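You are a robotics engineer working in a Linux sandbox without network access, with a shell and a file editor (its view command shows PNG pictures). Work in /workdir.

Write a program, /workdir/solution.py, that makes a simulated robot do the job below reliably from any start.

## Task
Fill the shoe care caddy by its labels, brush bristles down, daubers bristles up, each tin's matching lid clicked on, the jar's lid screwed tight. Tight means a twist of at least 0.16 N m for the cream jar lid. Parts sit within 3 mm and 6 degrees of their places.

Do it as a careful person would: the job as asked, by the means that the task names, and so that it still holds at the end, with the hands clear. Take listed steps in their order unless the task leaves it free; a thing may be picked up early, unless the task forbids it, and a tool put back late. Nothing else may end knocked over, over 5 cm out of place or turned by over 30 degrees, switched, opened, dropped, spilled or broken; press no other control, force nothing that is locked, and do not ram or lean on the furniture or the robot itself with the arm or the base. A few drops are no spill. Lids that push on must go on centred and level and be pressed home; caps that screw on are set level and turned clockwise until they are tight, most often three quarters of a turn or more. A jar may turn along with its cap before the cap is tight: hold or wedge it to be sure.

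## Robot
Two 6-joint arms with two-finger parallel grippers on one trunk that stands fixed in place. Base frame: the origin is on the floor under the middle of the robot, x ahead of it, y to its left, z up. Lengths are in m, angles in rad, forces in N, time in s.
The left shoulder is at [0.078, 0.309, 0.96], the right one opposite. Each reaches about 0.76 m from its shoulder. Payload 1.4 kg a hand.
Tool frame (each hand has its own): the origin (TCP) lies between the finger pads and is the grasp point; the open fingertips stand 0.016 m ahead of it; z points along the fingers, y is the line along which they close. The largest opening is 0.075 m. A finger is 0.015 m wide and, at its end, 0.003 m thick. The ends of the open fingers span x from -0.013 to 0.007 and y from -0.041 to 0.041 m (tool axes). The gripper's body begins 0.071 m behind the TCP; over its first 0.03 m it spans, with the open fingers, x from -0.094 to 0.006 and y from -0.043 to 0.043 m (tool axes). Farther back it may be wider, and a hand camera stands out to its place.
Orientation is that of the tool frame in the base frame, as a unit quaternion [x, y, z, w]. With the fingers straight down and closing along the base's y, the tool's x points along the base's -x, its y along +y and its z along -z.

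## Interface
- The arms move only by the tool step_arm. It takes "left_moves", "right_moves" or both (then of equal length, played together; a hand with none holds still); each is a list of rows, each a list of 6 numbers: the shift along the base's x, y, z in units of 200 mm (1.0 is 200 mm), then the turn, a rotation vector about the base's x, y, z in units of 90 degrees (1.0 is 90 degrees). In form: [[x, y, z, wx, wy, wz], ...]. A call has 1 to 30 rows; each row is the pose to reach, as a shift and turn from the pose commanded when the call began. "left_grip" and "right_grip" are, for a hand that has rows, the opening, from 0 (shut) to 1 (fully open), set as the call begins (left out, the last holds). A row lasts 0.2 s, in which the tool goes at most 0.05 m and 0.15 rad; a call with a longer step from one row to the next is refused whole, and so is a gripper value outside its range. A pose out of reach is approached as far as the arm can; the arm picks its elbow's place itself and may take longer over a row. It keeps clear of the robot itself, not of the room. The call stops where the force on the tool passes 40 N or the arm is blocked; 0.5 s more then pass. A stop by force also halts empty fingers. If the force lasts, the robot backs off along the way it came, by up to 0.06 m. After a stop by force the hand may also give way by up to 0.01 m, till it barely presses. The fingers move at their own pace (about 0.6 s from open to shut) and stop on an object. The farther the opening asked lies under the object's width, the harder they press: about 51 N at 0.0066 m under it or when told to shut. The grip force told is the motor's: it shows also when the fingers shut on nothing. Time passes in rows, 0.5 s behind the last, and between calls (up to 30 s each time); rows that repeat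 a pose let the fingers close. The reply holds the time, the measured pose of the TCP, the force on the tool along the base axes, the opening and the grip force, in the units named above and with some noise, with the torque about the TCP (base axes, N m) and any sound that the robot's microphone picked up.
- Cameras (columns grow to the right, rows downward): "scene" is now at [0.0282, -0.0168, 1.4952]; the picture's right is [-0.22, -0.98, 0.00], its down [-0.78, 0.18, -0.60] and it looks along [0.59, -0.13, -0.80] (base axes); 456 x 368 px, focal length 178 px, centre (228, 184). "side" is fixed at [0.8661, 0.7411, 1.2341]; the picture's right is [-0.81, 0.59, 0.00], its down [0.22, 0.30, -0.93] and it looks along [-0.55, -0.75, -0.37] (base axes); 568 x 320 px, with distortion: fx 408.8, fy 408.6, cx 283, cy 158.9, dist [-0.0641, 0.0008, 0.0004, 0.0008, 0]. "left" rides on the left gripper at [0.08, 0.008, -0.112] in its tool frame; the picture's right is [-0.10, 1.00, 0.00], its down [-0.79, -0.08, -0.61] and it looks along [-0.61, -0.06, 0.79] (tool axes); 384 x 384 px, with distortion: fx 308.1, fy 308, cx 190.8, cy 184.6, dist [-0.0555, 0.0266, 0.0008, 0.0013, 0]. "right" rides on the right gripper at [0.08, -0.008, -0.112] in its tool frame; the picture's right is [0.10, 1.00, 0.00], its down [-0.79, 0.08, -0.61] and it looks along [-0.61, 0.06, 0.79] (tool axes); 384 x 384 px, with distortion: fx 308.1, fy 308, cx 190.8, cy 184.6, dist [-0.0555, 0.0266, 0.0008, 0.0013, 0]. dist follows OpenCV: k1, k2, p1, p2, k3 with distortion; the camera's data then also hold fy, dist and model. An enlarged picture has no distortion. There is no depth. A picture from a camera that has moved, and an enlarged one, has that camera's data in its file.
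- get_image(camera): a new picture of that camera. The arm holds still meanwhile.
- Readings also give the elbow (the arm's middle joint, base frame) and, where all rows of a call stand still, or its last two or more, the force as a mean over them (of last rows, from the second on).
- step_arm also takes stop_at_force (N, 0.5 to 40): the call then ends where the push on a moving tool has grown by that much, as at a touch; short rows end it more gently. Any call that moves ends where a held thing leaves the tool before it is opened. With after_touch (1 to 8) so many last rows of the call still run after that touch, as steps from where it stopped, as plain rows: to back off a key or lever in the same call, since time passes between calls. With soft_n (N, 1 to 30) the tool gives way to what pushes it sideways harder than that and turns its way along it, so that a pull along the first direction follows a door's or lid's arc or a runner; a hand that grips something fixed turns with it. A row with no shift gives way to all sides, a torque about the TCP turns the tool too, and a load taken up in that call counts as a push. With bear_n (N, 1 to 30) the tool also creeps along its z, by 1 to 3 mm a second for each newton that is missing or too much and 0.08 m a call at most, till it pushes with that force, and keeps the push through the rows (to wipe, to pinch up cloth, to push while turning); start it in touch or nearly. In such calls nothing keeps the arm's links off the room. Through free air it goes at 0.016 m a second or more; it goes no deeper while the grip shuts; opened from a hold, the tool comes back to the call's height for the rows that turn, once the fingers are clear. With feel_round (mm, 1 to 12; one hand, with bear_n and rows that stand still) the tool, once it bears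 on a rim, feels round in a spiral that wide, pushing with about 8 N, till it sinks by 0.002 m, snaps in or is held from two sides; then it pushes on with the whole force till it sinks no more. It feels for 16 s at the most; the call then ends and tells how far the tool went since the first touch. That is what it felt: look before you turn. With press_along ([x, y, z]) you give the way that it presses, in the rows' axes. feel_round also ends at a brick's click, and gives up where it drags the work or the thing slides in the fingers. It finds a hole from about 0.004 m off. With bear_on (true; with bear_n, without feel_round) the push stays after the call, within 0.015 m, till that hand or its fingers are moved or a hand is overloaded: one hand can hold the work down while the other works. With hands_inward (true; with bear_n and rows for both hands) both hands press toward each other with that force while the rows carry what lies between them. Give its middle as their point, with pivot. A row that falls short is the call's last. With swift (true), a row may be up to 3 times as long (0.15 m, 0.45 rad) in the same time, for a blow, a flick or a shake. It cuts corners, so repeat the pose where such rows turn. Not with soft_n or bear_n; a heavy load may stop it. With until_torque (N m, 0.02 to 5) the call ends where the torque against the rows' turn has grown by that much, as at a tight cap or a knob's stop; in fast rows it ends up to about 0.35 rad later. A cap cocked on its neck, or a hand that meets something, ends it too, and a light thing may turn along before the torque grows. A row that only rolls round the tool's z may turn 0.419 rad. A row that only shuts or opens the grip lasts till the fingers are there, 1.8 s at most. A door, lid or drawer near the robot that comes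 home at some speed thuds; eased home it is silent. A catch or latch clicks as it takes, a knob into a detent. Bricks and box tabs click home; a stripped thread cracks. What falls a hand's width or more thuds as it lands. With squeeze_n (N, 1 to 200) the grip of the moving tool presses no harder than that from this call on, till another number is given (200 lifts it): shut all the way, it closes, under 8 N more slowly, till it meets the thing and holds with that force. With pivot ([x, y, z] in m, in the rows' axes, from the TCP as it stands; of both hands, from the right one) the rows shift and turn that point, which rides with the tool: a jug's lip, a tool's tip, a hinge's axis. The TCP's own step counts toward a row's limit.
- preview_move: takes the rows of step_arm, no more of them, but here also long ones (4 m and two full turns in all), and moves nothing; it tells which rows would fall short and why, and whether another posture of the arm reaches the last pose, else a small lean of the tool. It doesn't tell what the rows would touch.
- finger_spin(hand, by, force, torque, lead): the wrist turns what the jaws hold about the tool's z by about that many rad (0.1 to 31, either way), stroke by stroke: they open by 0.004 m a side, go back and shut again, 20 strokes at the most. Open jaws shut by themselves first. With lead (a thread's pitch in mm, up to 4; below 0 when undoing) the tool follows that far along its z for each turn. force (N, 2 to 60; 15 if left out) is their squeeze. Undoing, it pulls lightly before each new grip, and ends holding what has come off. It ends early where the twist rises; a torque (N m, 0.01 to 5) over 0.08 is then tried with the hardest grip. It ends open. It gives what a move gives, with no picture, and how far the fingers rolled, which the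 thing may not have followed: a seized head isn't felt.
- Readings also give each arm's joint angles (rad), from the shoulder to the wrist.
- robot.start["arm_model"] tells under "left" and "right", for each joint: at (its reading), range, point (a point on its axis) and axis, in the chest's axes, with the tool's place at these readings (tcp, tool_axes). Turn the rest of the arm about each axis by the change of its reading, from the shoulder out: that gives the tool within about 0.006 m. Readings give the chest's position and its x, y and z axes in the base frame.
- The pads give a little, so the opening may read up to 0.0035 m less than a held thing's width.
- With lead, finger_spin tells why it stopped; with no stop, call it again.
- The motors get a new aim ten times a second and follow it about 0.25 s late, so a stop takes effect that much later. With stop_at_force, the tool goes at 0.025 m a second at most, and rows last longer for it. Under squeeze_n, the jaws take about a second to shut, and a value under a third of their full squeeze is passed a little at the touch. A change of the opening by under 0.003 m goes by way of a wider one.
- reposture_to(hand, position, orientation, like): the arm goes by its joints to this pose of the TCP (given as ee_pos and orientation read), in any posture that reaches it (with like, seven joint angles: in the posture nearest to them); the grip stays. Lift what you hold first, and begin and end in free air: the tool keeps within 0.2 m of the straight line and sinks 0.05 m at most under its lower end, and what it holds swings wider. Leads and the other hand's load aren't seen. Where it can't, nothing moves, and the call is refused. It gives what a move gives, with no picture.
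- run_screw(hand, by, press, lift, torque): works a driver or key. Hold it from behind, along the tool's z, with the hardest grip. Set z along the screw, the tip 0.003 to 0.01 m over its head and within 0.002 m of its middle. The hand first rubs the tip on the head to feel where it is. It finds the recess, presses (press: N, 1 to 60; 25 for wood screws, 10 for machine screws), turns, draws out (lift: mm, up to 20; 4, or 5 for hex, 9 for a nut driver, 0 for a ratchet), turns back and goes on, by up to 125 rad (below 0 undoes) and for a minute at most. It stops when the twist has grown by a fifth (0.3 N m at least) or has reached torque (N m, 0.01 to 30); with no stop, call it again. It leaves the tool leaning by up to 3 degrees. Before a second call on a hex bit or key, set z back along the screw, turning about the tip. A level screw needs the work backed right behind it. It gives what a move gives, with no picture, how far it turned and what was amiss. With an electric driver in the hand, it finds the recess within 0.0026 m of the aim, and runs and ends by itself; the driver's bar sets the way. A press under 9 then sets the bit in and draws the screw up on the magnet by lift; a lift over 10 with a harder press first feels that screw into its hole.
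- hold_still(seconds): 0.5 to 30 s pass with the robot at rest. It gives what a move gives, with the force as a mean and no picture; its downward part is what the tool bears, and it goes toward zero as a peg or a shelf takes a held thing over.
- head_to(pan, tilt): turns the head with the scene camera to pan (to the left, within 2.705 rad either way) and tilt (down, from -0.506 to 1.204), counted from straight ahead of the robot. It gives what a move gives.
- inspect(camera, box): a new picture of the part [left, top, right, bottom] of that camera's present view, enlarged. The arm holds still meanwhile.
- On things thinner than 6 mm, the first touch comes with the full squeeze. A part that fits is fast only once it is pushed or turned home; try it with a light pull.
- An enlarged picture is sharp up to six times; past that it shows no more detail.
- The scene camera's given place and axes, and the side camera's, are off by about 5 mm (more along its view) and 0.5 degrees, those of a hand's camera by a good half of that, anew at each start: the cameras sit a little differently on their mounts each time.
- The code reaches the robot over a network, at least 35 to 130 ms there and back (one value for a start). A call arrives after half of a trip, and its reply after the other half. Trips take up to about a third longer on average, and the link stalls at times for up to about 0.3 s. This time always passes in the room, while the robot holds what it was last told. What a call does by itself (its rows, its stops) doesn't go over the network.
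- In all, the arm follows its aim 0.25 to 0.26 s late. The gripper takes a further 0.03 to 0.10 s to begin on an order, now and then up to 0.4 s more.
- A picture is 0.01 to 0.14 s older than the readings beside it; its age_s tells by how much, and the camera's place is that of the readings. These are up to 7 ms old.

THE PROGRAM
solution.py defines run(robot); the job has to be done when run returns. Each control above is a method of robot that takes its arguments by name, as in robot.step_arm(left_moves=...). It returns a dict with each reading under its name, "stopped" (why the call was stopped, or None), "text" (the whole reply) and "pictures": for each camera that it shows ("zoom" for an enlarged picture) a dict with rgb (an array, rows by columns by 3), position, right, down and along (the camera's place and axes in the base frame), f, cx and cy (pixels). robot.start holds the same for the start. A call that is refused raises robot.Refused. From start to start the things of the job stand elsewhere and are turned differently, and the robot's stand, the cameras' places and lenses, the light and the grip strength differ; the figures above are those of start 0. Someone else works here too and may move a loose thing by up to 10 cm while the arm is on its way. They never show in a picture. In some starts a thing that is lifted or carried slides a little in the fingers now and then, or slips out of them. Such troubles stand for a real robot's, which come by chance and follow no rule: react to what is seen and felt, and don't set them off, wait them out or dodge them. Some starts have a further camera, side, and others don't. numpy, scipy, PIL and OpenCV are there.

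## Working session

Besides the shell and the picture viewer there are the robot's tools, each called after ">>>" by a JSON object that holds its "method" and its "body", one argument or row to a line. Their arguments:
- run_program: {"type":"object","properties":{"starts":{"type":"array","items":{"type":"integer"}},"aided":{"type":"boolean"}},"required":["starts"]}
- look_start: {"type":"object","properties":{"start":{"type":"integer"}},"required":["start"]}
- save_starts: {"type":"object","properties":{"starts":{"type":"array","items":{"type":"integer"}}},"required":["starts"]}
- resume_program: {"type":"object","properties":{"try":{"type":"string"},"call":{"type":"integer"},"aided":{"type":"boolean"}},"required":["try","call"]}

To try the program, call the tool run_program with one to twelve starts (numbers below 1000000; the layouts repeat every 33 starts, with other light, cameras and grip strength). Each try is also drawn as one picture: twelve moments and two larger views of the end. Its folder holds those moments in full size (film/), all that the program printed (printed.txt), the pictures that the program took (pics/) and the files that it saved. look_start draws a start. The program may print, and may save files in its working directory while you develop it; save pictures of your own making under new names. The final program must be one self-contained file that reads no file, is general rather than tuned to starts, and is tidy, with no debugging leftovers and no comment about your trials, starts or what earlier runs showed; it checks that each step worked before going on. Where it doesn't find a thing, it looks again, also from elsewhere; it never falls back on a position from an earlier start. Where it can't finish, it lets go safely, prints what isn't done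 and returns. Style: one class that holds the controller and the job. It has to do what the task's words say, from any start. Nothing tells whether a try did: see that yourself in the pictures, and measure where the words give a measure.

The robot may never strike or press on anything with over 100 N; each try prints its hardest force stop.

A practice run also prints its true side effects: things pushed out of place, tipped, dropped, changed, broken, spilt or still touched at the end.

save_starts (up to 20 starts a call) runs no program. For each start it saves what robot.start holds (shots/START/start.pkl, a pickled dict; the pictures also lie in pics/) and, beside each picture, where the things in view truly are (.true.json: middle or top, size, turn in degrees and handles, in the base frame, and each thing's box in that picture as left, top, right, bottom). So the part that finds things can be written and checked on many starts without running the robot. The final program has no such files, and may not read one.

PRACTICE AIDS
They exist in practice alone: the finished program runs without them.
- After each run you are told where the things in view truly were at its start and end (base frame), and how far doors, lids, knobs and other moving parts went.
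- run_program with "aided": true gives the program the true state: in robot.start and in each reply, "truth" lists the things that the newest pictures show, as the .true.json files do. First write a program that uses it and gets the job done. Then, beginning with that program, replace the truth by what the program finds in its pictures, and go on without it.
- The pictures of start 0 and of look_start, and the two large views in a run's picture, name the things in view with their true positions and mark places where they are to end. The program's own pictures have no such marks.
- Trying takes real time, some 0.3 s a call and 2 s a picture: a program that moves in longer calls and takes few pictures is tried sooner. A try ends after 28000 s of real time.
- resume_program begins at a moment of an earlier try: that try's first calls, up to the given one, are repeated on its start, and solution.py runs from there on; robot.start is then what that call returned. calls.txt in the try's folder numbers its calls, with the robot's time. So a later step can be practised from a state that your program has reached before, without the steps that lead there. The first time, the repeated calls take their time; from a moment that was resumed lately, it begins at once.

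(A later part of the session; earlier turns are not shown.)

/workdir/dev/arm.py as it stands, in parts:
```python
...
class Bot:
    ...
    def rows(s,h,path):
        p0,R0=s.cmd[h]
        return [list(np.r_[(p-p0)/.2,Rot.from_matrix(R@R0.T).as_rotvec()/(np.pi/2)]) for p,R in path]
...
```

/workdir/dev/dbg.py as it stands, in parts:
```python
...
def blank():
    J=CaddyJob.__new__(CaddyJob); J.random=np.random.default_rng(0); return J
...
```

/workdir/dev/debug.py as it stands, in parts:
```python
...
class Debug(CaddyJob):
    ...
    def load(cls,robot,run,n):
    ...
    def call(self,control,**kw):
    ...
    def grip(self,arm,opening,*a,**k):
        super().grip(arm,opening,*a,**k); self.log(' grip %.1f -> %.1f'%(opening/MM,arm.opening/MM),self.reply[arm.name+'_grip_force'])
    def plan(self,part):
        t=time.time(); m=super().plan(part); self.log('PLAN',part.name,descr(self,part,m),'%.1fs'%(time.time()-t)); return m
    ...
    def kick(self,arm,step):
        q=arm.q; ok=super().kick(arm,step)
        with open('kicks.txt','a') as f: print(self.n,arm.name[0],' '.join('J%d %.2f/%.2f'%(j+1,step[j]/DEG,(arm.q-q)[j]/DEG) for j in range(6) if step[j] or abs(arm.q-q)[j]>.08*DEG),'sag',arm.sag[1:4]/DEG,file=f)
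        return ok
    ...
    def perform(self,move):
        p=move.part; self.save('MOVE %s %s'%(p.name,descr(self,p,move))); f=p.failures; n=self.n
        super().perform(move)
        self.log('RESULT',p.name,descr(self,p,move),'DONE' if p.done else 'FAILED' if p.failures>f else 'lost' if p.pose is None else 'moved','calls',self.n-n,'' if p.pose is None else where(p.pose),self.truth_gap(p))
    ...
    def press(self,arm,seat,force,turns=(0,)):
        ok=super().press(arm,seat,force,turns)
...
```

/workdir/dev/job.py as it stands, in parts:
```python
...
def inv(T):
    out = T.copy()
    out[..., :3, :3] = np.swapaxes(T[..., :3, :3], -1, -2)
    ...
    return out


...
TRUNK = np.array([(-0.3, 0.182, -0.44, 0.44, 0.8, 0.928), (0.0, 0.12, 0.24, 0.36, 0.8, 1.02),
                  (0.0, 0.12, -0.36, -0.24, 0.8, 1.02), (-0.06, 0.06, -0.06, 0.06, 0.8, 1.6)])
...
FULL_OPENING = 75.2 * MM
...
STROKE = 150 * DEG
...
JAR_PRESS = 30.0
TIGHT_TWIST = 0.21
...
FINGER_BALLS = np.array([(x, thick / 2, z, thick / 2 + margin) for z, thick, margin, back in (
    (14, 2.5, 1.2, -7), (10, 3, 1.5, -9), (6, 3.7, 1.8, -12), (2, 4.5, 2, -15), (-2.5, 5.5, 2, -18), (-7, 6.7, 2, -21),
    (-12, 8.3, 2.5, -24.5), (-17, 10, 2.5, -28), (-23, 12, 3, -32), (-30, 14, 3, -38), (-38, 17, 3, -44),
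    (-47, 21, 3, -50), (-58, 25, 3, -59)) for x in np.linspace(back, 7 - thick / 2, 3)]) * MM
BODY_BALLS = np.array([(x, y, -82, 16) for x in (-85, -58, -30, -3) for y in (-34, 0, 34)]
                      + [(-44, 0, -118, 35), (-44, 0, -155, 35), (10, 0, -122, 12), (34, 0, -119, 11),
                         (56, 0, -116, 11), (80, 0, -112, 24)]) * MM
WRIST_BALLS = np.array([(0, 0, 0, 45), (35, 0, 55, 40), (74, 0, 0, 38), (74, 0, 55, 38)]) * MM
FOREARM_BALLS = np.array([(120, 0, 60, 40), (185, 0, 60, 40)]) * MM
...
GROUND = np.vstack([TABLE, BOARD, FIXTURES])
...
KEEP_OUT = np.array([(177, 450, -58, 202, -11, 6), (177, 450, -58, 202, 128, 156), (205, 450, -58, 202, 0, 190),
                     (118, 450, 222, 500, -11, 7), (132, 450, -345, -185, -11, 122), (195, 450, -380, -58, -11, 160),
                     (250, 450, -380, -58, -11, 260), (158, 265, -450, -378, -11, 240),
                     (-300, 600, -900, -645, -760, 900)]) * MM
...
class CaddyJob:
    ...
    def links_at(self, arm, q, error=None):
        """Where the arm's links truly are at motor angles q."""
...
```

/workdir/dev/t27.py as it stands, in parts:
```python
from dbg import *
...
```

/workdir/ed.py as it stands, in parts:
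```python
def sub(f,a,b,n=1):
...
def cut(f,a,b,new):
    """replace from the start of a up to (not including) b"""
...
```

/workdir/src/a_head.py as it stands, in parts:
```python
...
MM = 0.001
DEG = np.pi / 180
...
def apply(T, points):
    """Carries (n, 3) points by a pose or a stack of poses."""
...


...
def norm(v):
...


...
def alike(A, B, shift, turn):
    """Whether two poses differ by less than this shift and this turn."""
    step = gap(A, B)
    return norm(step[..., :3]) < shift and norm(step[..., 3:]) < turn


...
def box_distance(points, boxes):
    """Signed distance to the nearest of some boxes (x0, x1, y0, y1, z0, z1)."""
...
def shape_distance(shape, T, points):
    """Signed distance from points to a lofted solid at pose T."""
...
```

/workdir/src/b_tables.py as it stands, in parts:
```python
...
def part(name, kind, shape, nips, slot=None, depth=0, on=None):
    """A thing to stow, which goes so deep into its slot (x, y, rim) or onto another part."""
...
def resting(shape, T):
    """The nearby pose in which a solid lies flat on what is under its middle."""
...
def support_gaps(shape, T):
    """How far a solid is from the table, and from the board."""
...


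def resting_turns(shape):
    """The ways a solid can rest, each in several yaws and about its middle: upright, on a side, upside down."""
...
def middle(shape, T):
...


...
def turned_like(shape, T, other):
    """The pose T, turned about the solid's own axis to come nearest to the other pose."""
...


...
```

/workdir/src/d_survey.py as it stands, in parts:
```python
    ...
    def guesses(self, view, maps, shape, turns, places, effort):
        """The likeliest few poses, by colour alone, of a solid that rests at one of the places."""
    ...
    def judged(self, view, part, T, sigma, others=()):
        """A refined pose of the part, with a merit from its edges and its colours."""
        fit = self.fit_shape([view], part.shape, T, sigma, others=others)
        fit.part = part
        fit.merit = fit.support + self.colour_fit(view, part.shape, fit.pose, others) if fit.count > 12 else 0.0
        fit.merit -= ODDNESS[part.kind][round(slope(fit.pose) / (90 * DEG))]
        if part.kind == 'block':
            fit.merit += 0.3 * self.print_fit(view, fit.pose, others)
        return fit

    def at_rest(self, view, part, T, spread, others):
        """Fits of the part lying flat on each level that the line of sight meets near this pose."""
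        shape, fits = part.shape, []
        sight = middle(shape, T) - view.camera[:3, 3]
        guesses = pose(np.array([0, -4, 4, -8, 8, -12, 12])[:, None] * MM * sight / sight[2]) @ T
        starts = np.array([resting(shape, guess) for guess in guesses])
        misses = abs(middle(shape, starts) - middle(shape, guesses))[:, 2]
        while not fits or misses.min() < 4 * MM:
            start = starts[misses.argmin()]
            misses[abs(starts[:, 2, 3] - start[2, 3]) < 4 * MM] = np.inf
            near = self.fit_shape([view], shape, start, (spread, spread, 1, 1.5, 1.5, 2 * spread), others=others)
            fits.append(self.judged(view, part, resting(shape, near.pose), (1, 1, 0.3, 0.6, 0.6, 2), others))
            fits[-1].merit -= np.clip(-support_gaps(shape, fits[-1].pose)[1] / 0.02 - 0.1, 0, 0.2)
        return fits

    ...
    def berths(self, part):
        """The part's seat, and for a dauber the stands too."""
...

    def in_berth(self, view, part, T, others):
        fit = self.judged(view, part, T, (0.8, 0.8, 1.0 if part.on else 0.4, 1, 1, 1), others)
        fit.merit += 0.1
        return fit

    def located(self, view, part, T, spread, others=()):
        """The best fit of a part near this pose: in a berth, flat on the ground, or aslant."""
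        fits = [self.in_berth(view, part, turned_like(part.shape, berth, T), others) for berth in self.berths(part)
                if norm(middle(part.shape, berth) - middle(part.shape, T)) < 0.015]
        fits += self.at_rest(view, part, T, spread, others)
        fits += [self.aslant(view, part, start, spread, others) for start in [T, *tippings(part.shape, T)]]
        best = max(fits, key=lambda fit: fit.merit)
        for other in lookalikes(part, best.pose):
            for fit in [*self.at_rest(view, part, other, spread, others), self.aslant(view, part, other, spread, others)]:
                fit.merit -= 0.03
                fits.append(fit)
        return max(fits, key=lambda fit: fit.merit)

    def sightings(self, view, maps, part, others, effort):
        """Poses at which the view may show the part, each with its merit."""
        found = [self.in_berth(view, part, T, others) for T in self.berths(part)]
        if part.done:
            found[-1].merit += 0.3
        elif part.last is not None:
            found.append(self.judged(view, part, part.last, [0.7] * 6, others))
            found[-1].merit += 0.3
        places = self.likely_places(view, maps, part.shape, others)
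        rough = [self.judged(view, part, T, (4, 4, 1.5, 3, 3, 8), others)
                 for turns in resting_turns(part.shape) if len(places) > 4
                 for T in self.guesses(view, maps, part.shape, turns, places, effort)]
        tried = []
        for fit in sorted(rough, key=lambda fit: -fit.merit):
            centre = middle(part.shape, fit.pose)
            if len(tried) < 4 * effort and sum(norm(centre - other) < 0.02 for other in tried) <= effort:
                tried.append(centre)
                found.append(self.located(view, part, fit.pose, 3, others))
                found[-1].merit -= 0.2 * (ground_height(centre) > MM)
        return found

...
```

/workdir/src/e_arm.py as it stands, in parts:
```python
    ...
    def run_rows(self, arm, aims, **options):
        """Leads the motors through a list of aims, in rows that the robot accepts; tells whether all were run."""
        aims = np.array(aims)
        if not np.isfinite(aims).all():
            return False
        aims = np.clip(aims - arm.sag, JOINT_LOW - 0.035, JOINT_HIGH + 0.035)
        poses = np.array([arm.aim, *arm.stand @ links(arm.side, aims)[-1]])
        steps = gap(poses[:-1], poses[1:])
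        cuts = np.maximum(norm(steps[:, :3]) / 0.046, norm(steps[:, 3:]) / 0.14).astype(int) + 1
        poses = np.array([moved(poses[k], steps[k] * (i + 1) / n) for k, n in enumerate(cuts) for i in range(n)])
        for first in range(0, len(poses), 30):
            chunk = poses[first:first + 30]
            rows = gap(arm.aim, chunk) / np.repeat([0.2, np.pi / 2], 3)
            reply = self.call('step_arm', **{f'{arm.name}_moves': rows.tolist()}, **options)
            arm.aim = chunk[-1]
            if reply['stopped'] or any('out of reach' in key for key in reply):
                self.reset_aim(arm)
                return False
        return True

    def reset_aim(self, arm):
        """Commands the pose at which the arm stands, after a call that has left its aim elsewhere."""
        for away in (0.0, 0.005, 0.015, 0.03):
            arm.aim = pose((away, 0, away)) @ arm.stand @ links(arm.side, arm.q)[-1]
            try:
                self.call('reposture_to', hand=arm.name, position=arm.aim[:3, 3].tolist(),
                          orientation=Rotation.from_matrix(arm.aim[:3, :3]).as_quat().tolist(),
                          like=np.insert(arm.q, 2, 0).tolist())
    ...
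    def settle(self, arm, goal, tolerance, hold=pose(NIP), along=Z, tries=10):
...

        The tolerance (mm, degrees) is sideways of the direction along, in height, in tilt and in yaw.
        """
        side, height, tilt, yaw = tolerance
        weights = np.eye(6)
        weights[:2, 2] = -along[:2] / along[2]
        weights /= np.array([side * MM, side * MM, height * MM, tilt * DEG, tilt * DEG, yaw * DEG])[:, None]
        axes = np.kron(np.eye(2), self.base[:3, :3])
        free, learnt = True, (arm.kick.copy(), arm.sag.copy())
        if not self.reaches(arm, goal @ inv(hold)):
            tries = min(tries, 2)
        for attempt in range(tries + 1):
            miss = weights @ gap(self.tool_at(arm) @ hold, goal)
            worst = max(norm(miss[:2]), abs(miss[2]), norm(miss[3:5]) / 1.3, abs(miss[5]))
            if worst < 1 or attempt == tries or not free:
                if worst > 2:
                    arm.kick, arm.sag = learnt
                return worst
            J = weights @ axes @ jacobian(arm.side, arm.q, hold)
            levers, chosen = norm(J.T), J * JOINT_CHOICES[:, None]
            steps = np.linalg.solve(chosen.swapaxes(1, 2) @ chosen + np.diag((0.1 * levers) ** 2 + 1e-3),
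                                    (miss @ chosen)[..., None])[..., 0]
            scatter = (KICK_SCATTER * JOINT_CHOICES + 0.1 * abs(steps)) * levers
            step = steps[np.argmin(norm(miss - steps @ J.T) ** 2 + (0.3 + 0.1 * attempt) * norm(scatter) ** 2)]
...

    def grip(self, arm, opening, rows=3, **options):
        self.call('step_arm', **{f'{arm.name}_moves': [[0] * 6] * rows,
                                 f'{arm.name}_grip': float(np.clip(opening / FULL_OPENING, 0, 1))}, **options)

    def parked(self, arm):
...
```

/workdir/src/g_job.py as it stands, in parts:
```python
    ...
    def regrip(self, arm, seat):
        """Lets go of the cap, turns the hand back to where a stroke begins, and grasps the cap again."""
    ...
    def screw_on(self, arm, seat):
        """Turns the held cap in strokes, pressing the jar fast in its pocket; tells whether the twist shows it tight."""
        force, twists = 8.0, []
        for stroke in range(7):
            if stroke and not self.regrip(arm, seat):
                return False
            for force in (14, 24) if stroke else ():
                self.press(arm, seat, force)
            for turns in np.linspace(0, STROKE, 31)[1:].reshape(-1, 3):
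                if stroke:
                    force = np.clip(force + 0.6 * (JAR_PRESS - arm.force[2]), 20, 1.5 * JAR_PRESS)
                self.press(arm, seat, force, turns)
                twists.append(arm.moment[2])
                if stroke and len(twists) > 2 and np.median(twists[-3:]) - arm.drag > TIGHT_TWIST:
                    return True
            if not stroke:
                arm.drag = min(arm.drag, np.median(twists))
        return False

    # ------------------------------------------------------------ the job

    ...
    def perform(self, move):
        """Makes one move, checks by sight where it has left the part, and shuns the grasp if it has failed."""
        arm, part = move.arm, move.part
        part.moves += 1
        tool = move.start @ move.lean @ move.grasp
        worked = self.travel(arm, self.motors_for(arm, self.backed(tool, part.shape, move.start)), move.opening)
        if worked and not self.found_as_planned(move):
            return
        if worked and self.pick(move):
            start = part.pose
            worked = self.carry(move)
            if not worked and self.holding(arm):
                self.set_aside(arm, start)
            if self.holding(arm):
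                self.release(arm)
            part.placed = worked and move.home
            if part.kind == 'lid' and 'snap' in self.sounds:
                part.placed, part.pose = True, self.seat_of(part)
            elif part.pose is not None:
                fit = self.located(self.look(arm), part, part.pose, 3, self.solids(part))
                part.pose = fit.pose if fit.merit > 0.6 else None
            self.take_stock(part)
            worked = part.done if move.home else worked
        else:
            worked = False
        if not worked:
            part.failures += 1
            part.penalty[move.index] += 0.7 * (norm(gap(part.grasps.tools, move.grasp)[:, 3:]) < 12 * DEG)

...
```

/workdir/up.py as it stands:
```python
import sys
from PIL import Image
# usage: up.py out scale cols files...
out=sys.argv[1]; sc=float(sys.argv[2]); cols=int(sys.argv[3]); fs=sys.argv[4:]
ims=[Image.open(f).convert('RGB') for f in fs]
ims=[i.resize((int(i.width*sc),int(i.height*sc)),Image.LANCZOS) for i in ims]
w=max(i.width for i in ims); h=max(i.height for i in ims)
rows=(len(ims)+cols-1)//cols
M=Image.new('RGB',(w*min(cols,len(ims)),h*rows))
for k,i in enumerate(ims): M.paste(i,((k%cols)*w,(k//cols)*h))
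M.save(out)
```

```bash
cd /workdir && python - <<'E'
from ed import *
sub('e_arm.py','''            reply = self.call('step_arm', **{f'{arm.name}_moves': rows.tolist()}, **options)
            arm.aim = chunk[-1]
            if reply['stopped'] or any('out of reach' in key for key in reply):
                self.reset_aim(arm)
                return False
        return True
''','''            arm.aim = chunk[-1]
            if not self.step(arm, rows.tolist(), **options):
                return False
        return True

    def step(self, arm, rows, **options):
        """Plays rows on one arm; tells whether they ran to their end."""
        reply = self.call('step_arm', **{f'{arm.name}_moves': rows}, **options)
        if reply['stopped'] or any('out of reach' in key for key in reply):
            self.reset_aim(arm)
            return False
        return True
''')
sub('e_arm.py','''    def grip(self, arm, opening, rows=3, **options):
        self.call('step_arm', **{f'{arm.name}_moves': [[0] * 6] * rows,
                                 f'{arm.name}_grip': float(np.clip(opening / FULL_OPENING, 0, 1))}, **options)
''','''    def grip(self, arm, opening, rows=3):
        self.step(arm, [[0] * 6] * rows, **{f'{arm.name}_grip': float(np.clip(opening / FULL_OPENING, 0, 1))})
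''')
sub('e_arm.py','''        free, learnt = True, (arm.kick.copy(), arm.sag.copy())
''','''        free, learnt, misses = True, (arm.kick.copy(), arm.sag.copy()), []
''')
sub('e_arm.py','''            if worst < 1 or attempt == tries or not free:
''','''            misses.append(worst)
            if worst < 1 or attempt == tries or not free or attempt > 2 and min(misses[-3:]) > max(4, 0.8 * misses[-4]):
''')
sub('g_job.py','''        part.moves += 1
''','''        part.moves += 1
        self.reset_aim(arm)
''')
cut('g_job.py',"        force, twists = 8.0, []","    # ------------------------------------------------------------ the job",'''        force, most, twists = 8.0, 1.5 * JAR_PRESS, []
        for stroke in range(7):
            if stroke:
                if not self.regrip(arm, seat):
                    return False
                force = min(JAR_PRESS, most)
                self.press(arm, seat, 0.45 * force)
                self.press(arm, seat, 0.8 * force)
            for turns in np.linspace(0, STROKE, 31)[1:].reshape(-1, 3):
                if not self.press(arm, seat, force, turns):
                    most = max(0.9 * force, 0.8 * JAR_PRESS)
                    force = min(force, most)
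                    continue
                twists.append(arm.moment[2])
                if stroke and len(twists) > 2 and np.median(twists[-3:]) - arm.drag > TIGHT_TWIST:
                    return True
                if stroke:
                    force = np.clip(force + 0.6 * (JAR_PRESS - arm.force[2]), 20, most)
            if not stroke and twists:
                arm.drag = min(arm.drag, np.median(twists))
        return False

''')
sub('d_survey.py','''        if part.kind == 'block':
            fit.merit += 0.3''','''        if not self.berths_near(part, fit.pose):
            sunk = -box_distance(apply(fit.pose, part.shape.skin.points), GROUND[1:]).min()
            fit.merit -= np.clip(sunk / 0.02 - 0.1, 0, 0.3)
        if part.kind == 'block':
            fit.merit += 0.3''')
sub('d_survey.py','''            fits.append(self.judged(view, part, resting(shape, near.pose), (1, 1, 0.3, 0.6, 0.6, 2), others))
            fits[-1].merit -= np.clip(-support_gaps(shape, fits[-1].pose)[1] / 0.02 - 0.1, 0, 0.2)
''','''            for flat in [resting(shape, near.pose), start][:2 - alike(near.pose, start, 2 * MM, 5 * DEG)]:
                fits.append(self.judged(view, part, flat, (1, 1, 0.3, 0.6, 0.6, 2), others))
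''')
sub('d_survey.py','''    def in_berth(self''','''    def berths_near(self, part, T):
        return [berth for berth in self.berths(part) if norm(middle(part.shape, berth) - middle(part.shape, T)) < 0.015]

    def in_berth(self''')
sub('d_survey.py','''        fits = [self.in_berth(view, part, turned_like(part.shape, berth, T), others) for berth in self.berths(part)
                if norm(middle(part.shape, berth) - middle(part.shape, T)) < 0.015]
''','''        fits = [self.in_berth(view, part, turned_like(part.shape, berth, T), others)
                for berth in self.berths_near(part, T)]
''')
sub('d_survey.py','''        rough = [self.judged(view, part, T, (4, 4, 1.5, 3, 3, 8), others)
                 for turns in resting_turns(part.shape) if len(places) > 4
                 for T in self.guesses(view, maps, part.shape, turns, places, effort)]
''','''        rough = [self.judged(view, part, T, sigma, others)
                 for turns in resting_turns(part.shape) if len(places) > 4
                 for T in self.guesses(view, maps, part.shape, turns, places, effort)
                 for sigma in [(4, 4, 1.5, 3, 3, 8), (1.5, 1.5, 0.5, 1, 1, 3)][:1 + (len(turns) == 1)]]
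''')
sub('a_head.py',"return norm(step[..., :3]) < shift and norm(step[..., 3:]) < turn","return bool(norm(step[:3]) < shift and norm(step[3:]) < turn)")
E
python build.py; cd dev; python t27.py 'white dauber:51'; (time python t5.py) > t5.out 2>&1 &
cd /workdir; cat > solution.py <<'E'
import sys; sys.path.insert(0,'/workdir/dev')
from debug import *
def run(robot):
    J=Debug.load(robot,'040_start61',312); J.verbose=1
    for p in J.parts: p.penalty=np.zeros((2,len(p.grasps.costs)))
    J.perform(J.plan([p for p in J.parts if p.name=='black tin'][0]))
E
ls runs/040_start61/ | grep state3
```

```text
1856 lines
true [-31. 197.   1.] nearest place 3.2 7938
[-46. 190.  25.] -> [-39. 194.  25.] 1.14 5 -> [-43. 192.  25.] 1.04
[-28. 196.   0.] -> [-22. 200.   0.] 0.91 1 -> [-23. 200.  -0.] 0.92
[  68. -416.  -11.] -> [  68. -414.  -11.] 0.36 2 -> [  61. -406.    0.] 0.35
[  68. -326.    0.] -> [  67. -329.    1.] 0.38 2 -> [  68. -330.    0.] 0.37
[  44. -404.    0.] -> [  42. -408.    0.] 0.47 2 -> [  47. -417.  -11.] 0.49
state312.pkl
state333.pkl
state353.pkl
state374.pkl
state381.pkl
state388.pkl
```

>>> {"method": "resume_program", "body": {
  "try": "040_start61",
  "call": 312,
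  "aided": true
}}

```text
start 61: the program ran to its end; ended at 585 s after 11 calls; force stops 0; side effects: none; picture: runs/041_start61/film.png
truly, at the start (base frame, m): black wax tin middle [0.216, 0.187, 0.77], turned -126.0 degrees; brown wax tin middle [0.323, 0.386, 0.764], turned 101.0 degrees; red wax tin middle [0.44, 0.205, 0.775], turned -90.0 degrees; shoe cream jar middle [0.436, 0.268, 0.787], turned 93.0 degrees; horsehair brush middle [0.432, -0.394, 0.779], turned 4.0 degrees; suede block middle [0.246, -0.374, 0.778], turned 40.0 degrees; black dauber middle [0.395, 0.14, 0.811], turned -90.0 degrees; white dauber middle [0.292, 0.131, 0.811], turned -83.0 degrees; black wax lid middle [0.454, -0.292, 0.769], turned 167.0 degrees; brown wax lid middle [0.221, -0.209, 0.765], turned 167.0 degrees; red wax lid middle [0.317, -0.363, 0.769], turned 165.0 degrees; cream jar lid middle [0.228, 0.275, 0.768], turned -5.0 degrees; shoe care caddy middle [0.385, -0.05, 0.782], turned -90.0 degrees; shoe care work board middle [0.365, -0.05, 0.768], turned -90.0 degrees; lower side post middle [0.634, 0.142, 0.832], turned -88.0 degrees; spare rack shelf middle [0.64, 0.312, 0.758], turned -94.0 degrees
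truly, at the end (base frame, m): black wax tin middle [0.215, 0.187, 0.77], turned -126.0 degrees; brown wax tin middle [0.322, 0.386, 0.764], turned 101.0 degrees; red wax tin middle [0.349, -0.087, 0.785], turned 180.0 degrees; shoe cream jar middle [0.349, -0.161, 0.797], turned -11.0 degrees; horsehair brush middle [0.449, 0.033, 0.789], turned 90.0 degrees; suede block middle [0.449, -0.071, 0.788], turned -90.0 degrees; black dauber middle [0.451, -0.124, 0.821], turned -134.0 degrees; white dauber middle [0.451, -0.174, 0.821], turned -129.0 degrees; black wax lid middle [0.454, -0.292, 0.769], turned 167.0 degrees; brown wax lid middle [0.221, -0.209, 0.765], turned 167.0 degrees; red wax lid middle [0.349, -0.087, 0.794], turned -119.0 degrees; cream jar lid middle [0.228, 0.275, 0.768], turned -5.0 degrees; shoe care work board middle [0.365, -0.05, 0.768], turned -90.0 degrees; shoe care caddy middle [0.385, -0.05, 0.782], turned -90.0 degrees; lower side post middle [0.634, 0.142, 0.832], turned -88.0 degrees; measuring jug middle [0.05, -0.88, 0.872], turned 110.0 degrees
truly, parts that move: spray trigger turns from 0 (shut) to 20 (open) degrees: -0 at the start, -0 to -0 on the way, -0 at the end
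```

```bash
cd /workdir && cut -c1-230 runs/041_start61/log.txt; tail -12 runs/041_start61/calls.txt | cut -c1-200; python up.py v.png 1.3 3 runs/041_start61/film/0[89]* runs/041_start61/film/1*
```

```text
 312  563.9 PLAN black tin lr2.1@-50(-127,240,t12) 1.5s
 312  563.9 CHECKPOINT 312 MOVE black tin lr2.1@-50(-127,240,t12)
 313  566.3 TEXT reposture_to [] [-64.47   5.61  93.64  79.98  89.75  -1.3 ]
 314  572.9 TEXT step_arm ["left joints allow a turn about the tool's z of:[2.443, -1.571]"] [ 20.11  37.05 109.27  66.32  79.03  21.59]
 315  574.2 TEXT step_arm ["left joints allow a turn about the tool's z of:[2.443, -1.745]"] [ 20.05  37.27 109.27  66.18  78.97  21.73]
 315  574.2  follow left True dq [-0.2 -0.2  0.2 -1.  -0.5  0.2]
 316  574.2 TEXT inspect ['0.97 times; it has an f, cx and cy of its own:'] [ 20.05  37.27 109.27  66.18  78.97  21.73]
 316  574.2  cal left v51 sup 0.80 n 14 jump [2.0 -0.6 -0.6 | -0.1 -0.1 -0.2] sd [0.3 1.0 1.0 | 0.3 0.2 0.1]
 316  574.2  located black tin merit 1.14 sup 0.58 n 177 [-1.2 -0.4 1.0 | -2.0 3.2 -0.3] (-166.6 237.0 -1.7 t14.7)
 317  576.4 TEXT step_arm ["left joints allow a turn about the tool's z of:[2.443, -1.745]"] [ 18.85  39.68 106.62  70.01  77.7   18.67]
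 318  577.3 TEXT step_arm ["left joints allow a turn about the tool's z of:[2.443, -1.745]"] [ 19.03  40.26 106.66  70.21  77.36  18.28]
 318  577.3  settle 0.6 in 2 miss [0.3 -1.8 -0.3 | -0.4 0.3 -0.1]
 319  579.1 TEXT step_arm ["left joints allow a turn about the tool's z of:[2.443, -1.745]"] [ 19.32  42.58 109.8   64.95  77.18  18.88]
 320  580.5 TEXT step_arm ["left joints allow a turn about the tool's z of:[2.443, -1.745]"] [ 19.33  42.6  109.8   64.93  77.16  19.  ]
 321  581.8 TEXT step_arm ["left joints allow a turn about the tool's z of:[2.443, -1.745]"] [ 19.33  42.33 110.18  64.37  77.19  18.98]
 322  583.2 TEXT step_arm ["left joints allow a turn about the tool's z of:[2.443, -1.745]"] [ 19.14  42.34 110.36  64.2   76.64  19.03]
 322  583.2  settle 8.0 in 3 miss [0.7 -0.7 9.6 | -0.6 0.5 0.7]
 323  585.4 TEXT step_arm ["left joints allow a turn about the tool's z of:[2.443, -1.745]"] [ 18.27  38.8  105.87  72.3   76.97  18.4 ]
 323  585.4  pick False
 323  585.4 RESULT black tin lr2.1@-50(-127,240,t12) FAILED calls 11 (-166.6 237.0 -1.7 t14.7) true [-170.  237.    9.] t17 y-126.0 est-true [-0.   0.1  2.3]
312 564.0 s inspect
313 566.3 s reposture_to
314 572.9 s step_arm
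315 574.2 s step_arm
316 574.3 s inspect
317 576.4 s step_arm
318 577.3 s step_arm
319 579.1 s step_arm
320 580.5 s step_arm
321 581.8 s step_arm
322 583.2 s step_arm
323 585.4 s step_arm
```

```bash
cd /workdir && cat > dev/t28.py <<'E'
# t28.py run state side q... : nearest obstacles for these joint angles
from dbg import *
from debug import Debug
run,n,side=sys.argv[1],int(sys.argv[2]),int(sys.argv[3]); J=blank(); vars(J).update(pickle.load(open(f'/workdir/runs/{run}/state{n}.pkl','rb')))
arm=J.arms[side]; q=np.array(sys.argv[5:],float)*DEG; op=float(sys.argv[4])*MM
_,el,wr,_,tool=J.links_at(arm,q); f=FINGER_BALLS[:,:3]+op/2*Y; out=[]
print('tool',(tool[:3,3]/MM).round(1),'z',tool[:3,2],'y',tool[:3,1])
for n,T,P,B in (('fin+',tool,f,FINGER_BALLS),('fin-',tool,f*(1,-1,1),FINGER_BALLS),('body',tool,BODY_BALLS[:,:3],BODY_BALLS),('wrist',wr,WRIST_BALLS[:,:3],WRIST_BALLS),('fore',el,FOREARM_BALLS[:,:3],FOREARM_BALLS)):
    c=apply(T,P)
    D=[('trunk',box_distance(apply(inv(J.base),c),TRUNK))]+[('G%d'%i,box_distance(c,[b])) for i,b in enumerate(GROUND)]+[('K%d'%i,box_distance(c,[b])) for i,b in enumerate(KEEP_OUT)]+[(o.name,shape_distance(o.shape,o.pose,c)) for o in J.parts if o.pose is not None]
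    for m,d in D:
        k=(d-B[:,3]).argmin(); out.append((round((d-B[:,3])[k]/MM,1),f'{n}({B[k,0]/MM:.0f},{B[k,2]/MM:.0f})-{m}',(c[k]/MM).round().tolist()))
for o in sorted(out)[:7]: print(o)
E
python dev/t28.py 041_start61 312 0 68 19.33 42.6 109.8 64.93 77.16 19.; cat dev/t5.out
```

```text
tool [-166.6  238.3   38.7] z [-0.59 -0.01 -0.81] y [-0.01  1.   -0.01]
(np.float64(6.5), 'fin-(-7,14)-black tin', [-169.0, 203.0, 24.0])
(np.float64(9.1), 'fin+(-7,14)-black tin', [-170.0, 273.0, 23.0])
(np.float64(13.7), 'fin-(-59,-58)-G7', [-84.0, 193.0, 51.0])
(np.float64(14.0), 'body(-85,-82)-G7', [-49.0, 206.0, 55.0])
(np.float64(16.0), 'body(80,-112)-trunk', [-165.0, 240.0, 176.0])
(np.float64(22.9), 'fin+(6,14)-trunk', [-180.0, 273.0, 30.0])
(np.float64(23.7), 'fin-(6,14)-trunk', [-179.0, 203.0, 31.0])
36 38.9s [0.27 0.31 0.61 0.61]  black tin e=[ 9.  3. -1.] dt=0 m=0.85;
54 35.2s [0.49 0.42 0.57 0.79]  MISSING cream jar(1.09)
61 30.4s [0.29 0.34 0.61 0.75]  MISSING brown tin(0.77)
lowest ['0.85 36 black tin', '0.88 13 red tin', '0.9 46 red tin', '0.94 47 cream jar', '0.96 47 red tin', '1.02 21 black tin', '1.03 40 cream jar', '1.04 51 cream jar', '1.05 7 cream jar', '1.06 18 cream jar']
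false ['1.35 1.74 61 black lid', '1.32 1.75 8 black lid', '1.31 1.74 39 black lid', '1.31 1.71 7 black lid', '1.28 1.73 41 black lid', '1.28 1.73 40 black lid', '1.27 1.72 13 black lid', '1.26 1.73 46 black lid', '1.24 1.75 51 black lid', '1.24 1.73 34 black lid']

real	7m30.627s
user	13m57.503s
sys	0m2.116s
```

View /workdir/v.png

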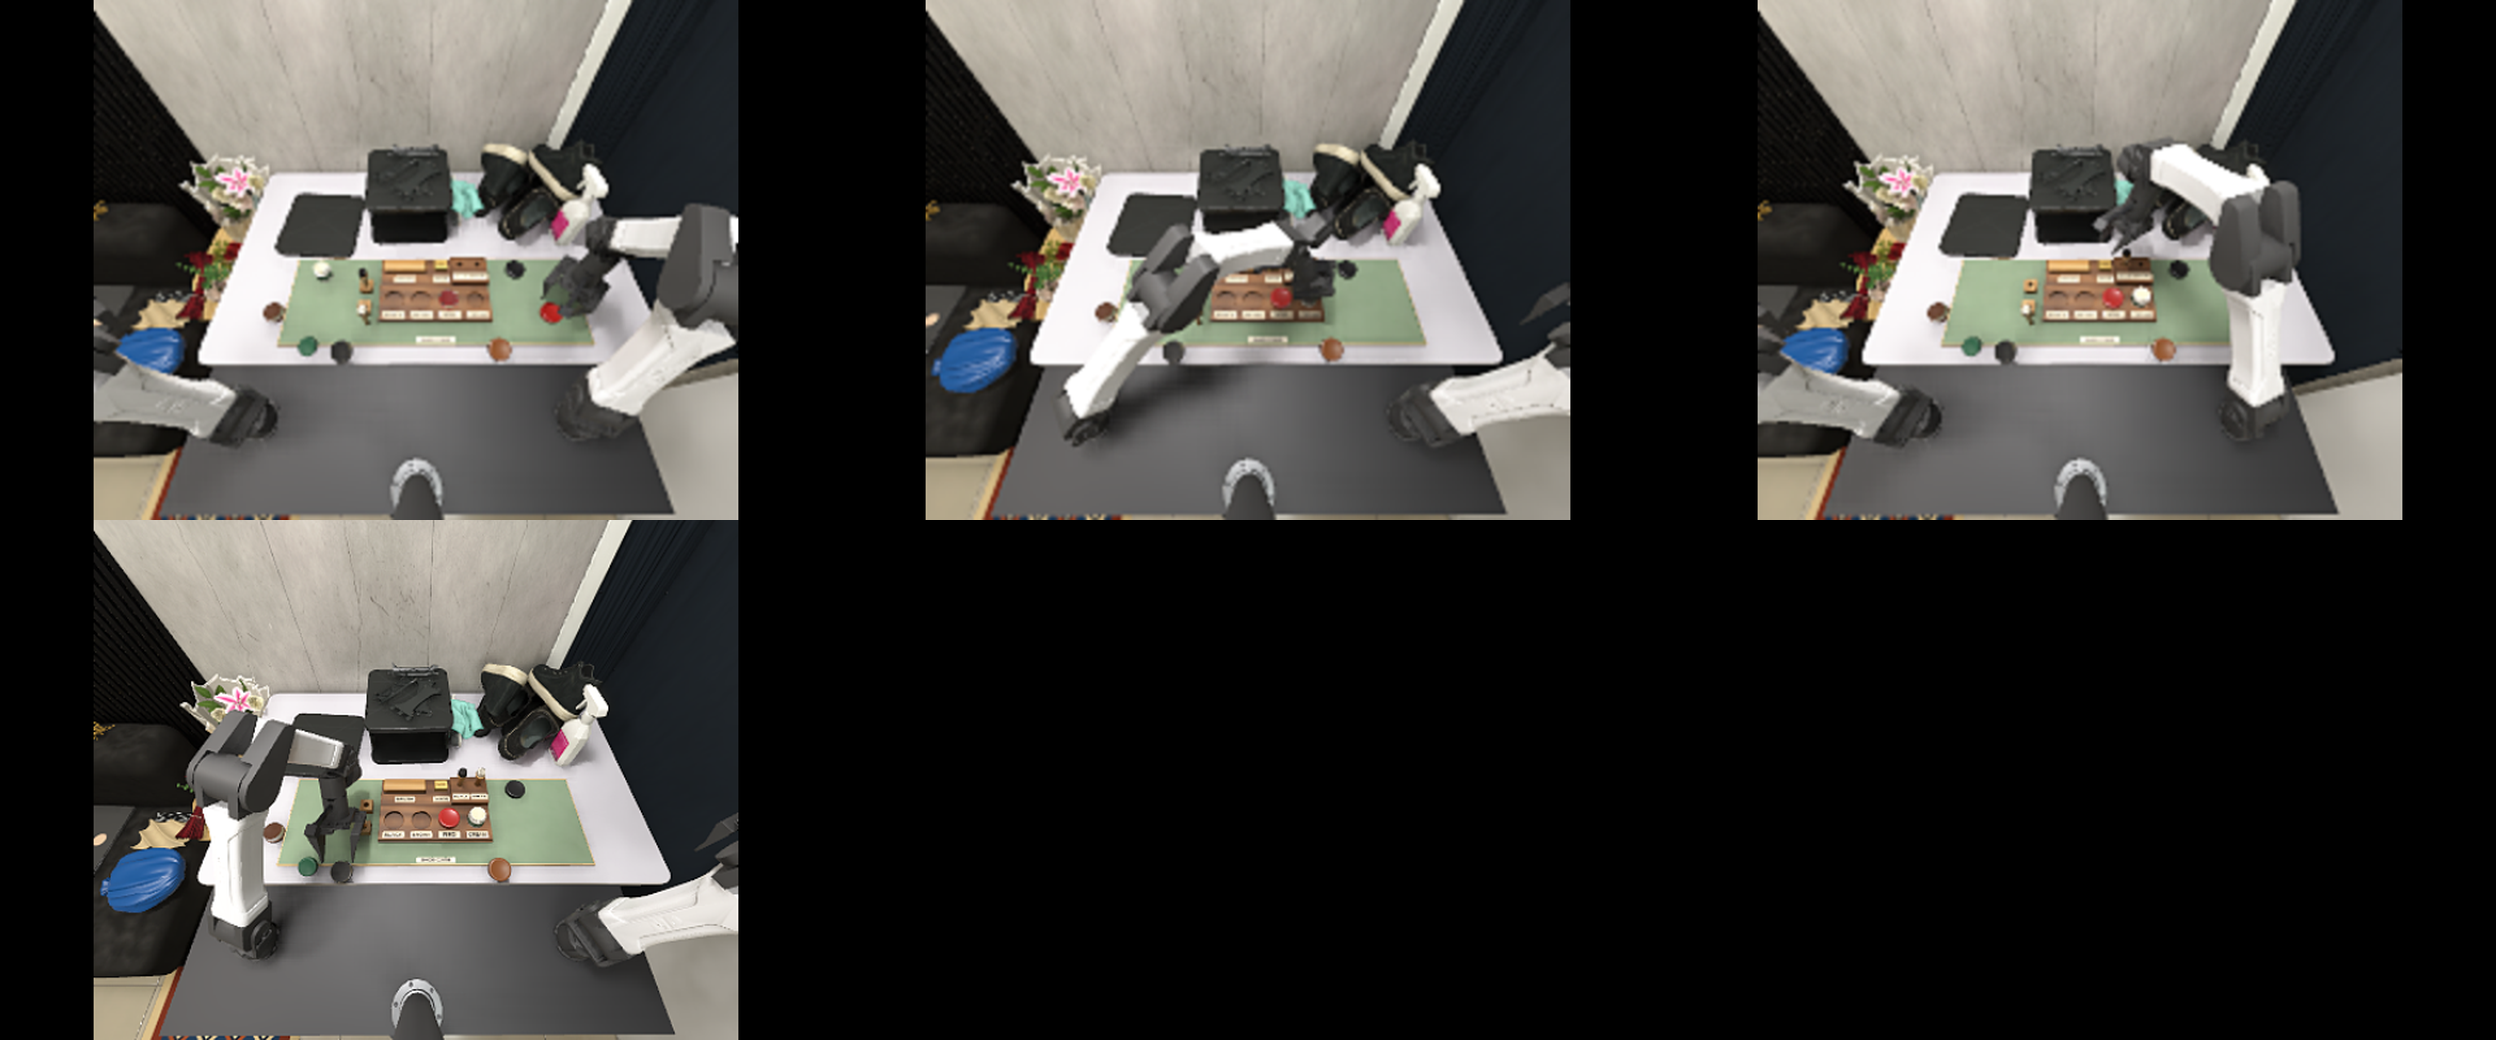

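```bash
cd /workdir && cat > solution.py <<'E'
import sys; sys.path.insert(0,'/workdir/dev')
from debug import *
def run(robot):
    r=robot.start; print({k:v for k,v in r.items() if k.startswith('left_') and 'force' in k or 'left_moment' in k})
    robot.get_image(camera='left')
    robot.inspect(camera='scene',box=[110,190,210,271])
    try: robot.get_image(camera='side')
    except Exception as e: print(e)
    robot.get_image(camera='right')
E
```

```text
(no output)
```

>>> {"method": "resume_program", "body": {
  "try": "041_start61",
  "call": 320
}}

```text
start 61: the program ran to its end; ended at 581 s after 4 calls; force stops 0; side effects: caddy board is still touched; picture: runs/042_start61/film.png
truly, at the start (base frame, m): black wax tin middle [0.216, 0.187, 0.77], turned -126.0 degrees; brown wax tin middle [0.323, 0.386, 0.764], turned 101.0 degrees; red wax tin middle [0.44, 0.205, 0.775], turned -90.0 degrees; shoe cream jar middle [0.436, 0.268, 0.787], turned 93.0 degrees; horsehair brush middle [0.432, -0.394, 0.779], turned 4.0 degrees; suede block middle [0.246, -0.374, 0.778], turned 40.0 degrees; black dauber middle [0.395, 0.14, 0.811], turned -90.0 degrees; white dauber middle [0.292, 0.131, 0.811], turned -83.0 degrees; black wax lid middle [0.454, -0.292, 0.769], turned 167.0 degrees; brown wax lid middle [0.221, -0.209, 0.765], turned 167.0 degrees; red wax lid middle [0.317, -0.363, 0.769], turned 165.0 degrees; cream jar lid middle [0.228, 0.275, 0.768], turned -5.0 degrees; shoe care caddy middle [0.385, -0.05, 0.782], turned -90.0 degrees; shoe care work board middle [0.365, -0.05, 0.768], turned -90.0 degrees; lower side post middle [0.634, 0.142, 0.832], turned -88.0 degrees; spare rack shelf middle [0.64, 0.312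, 0.758], turned -94.0 degrees
truly, at the end (base frame, m): black wax tin middle [0.215, 0.187, 0.77], turned -126.0 degrees; brown wax tin middle [0.322, 0.386, 0.764], turned 101.0 degrees; shoe cream jar middle [0.349, -0.161, 0.797], turned -11.0 degrees; horsehair brush middle [0.449, 0.033, 0.789], turned 90.0 degrees; suede block middle [0.449, -0.071, 0.788], turned -90.0 degrees; black dauber middle [0.451, -0.124, 0.821], turned -134.0 degrees; white dauber middle [0.451, -0.174, 0.821], turned -129.0 degrees; black wax lid middle [0.454, -0.292, 0.769], turned 167.0 degrees; brown wax lid middle [0.221, -0.209, 0.765], turned 167.0 degrees; red wax lid middle [0.349, -0.087, 0.794], turned -119.0 degrees; cream jar lid middle [0.228, 0.275, 0.768], turned -5.0 degrees; shoe care work board middle [0.365, -0.05, 0.768], turned -90.0 degrees; shoe care caddy middle [0.385, -0.05, 0.782], turned -90.0 degrees; measuring jug middle [0.05, -0.88, 0.872], turned 110.0 degrees; lower side post middle [0.634, 0.142, 0.832], turned -88.0 degrees; spare rack shelf middle [0.64, 0.312, 0.758], turned -94.0 degrees
{'left_wrist_force': [1.3, 2.0, 5.9], 'left_moment': [-0.27, -0.89, 0.28], 'left_grip_force': 0.1}
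```

```bash
cd /workdir && ls runs/042_start61/pics | tail -8; python up.py v.png 2 2 $(ls runs/042_start61/pics/*.png | tail -4)
```

```text
359_left.json
359_left.png
360_zoom.json
360_zoom.png
361_side.json
361_side.png
362_right.json
362_right.png
```

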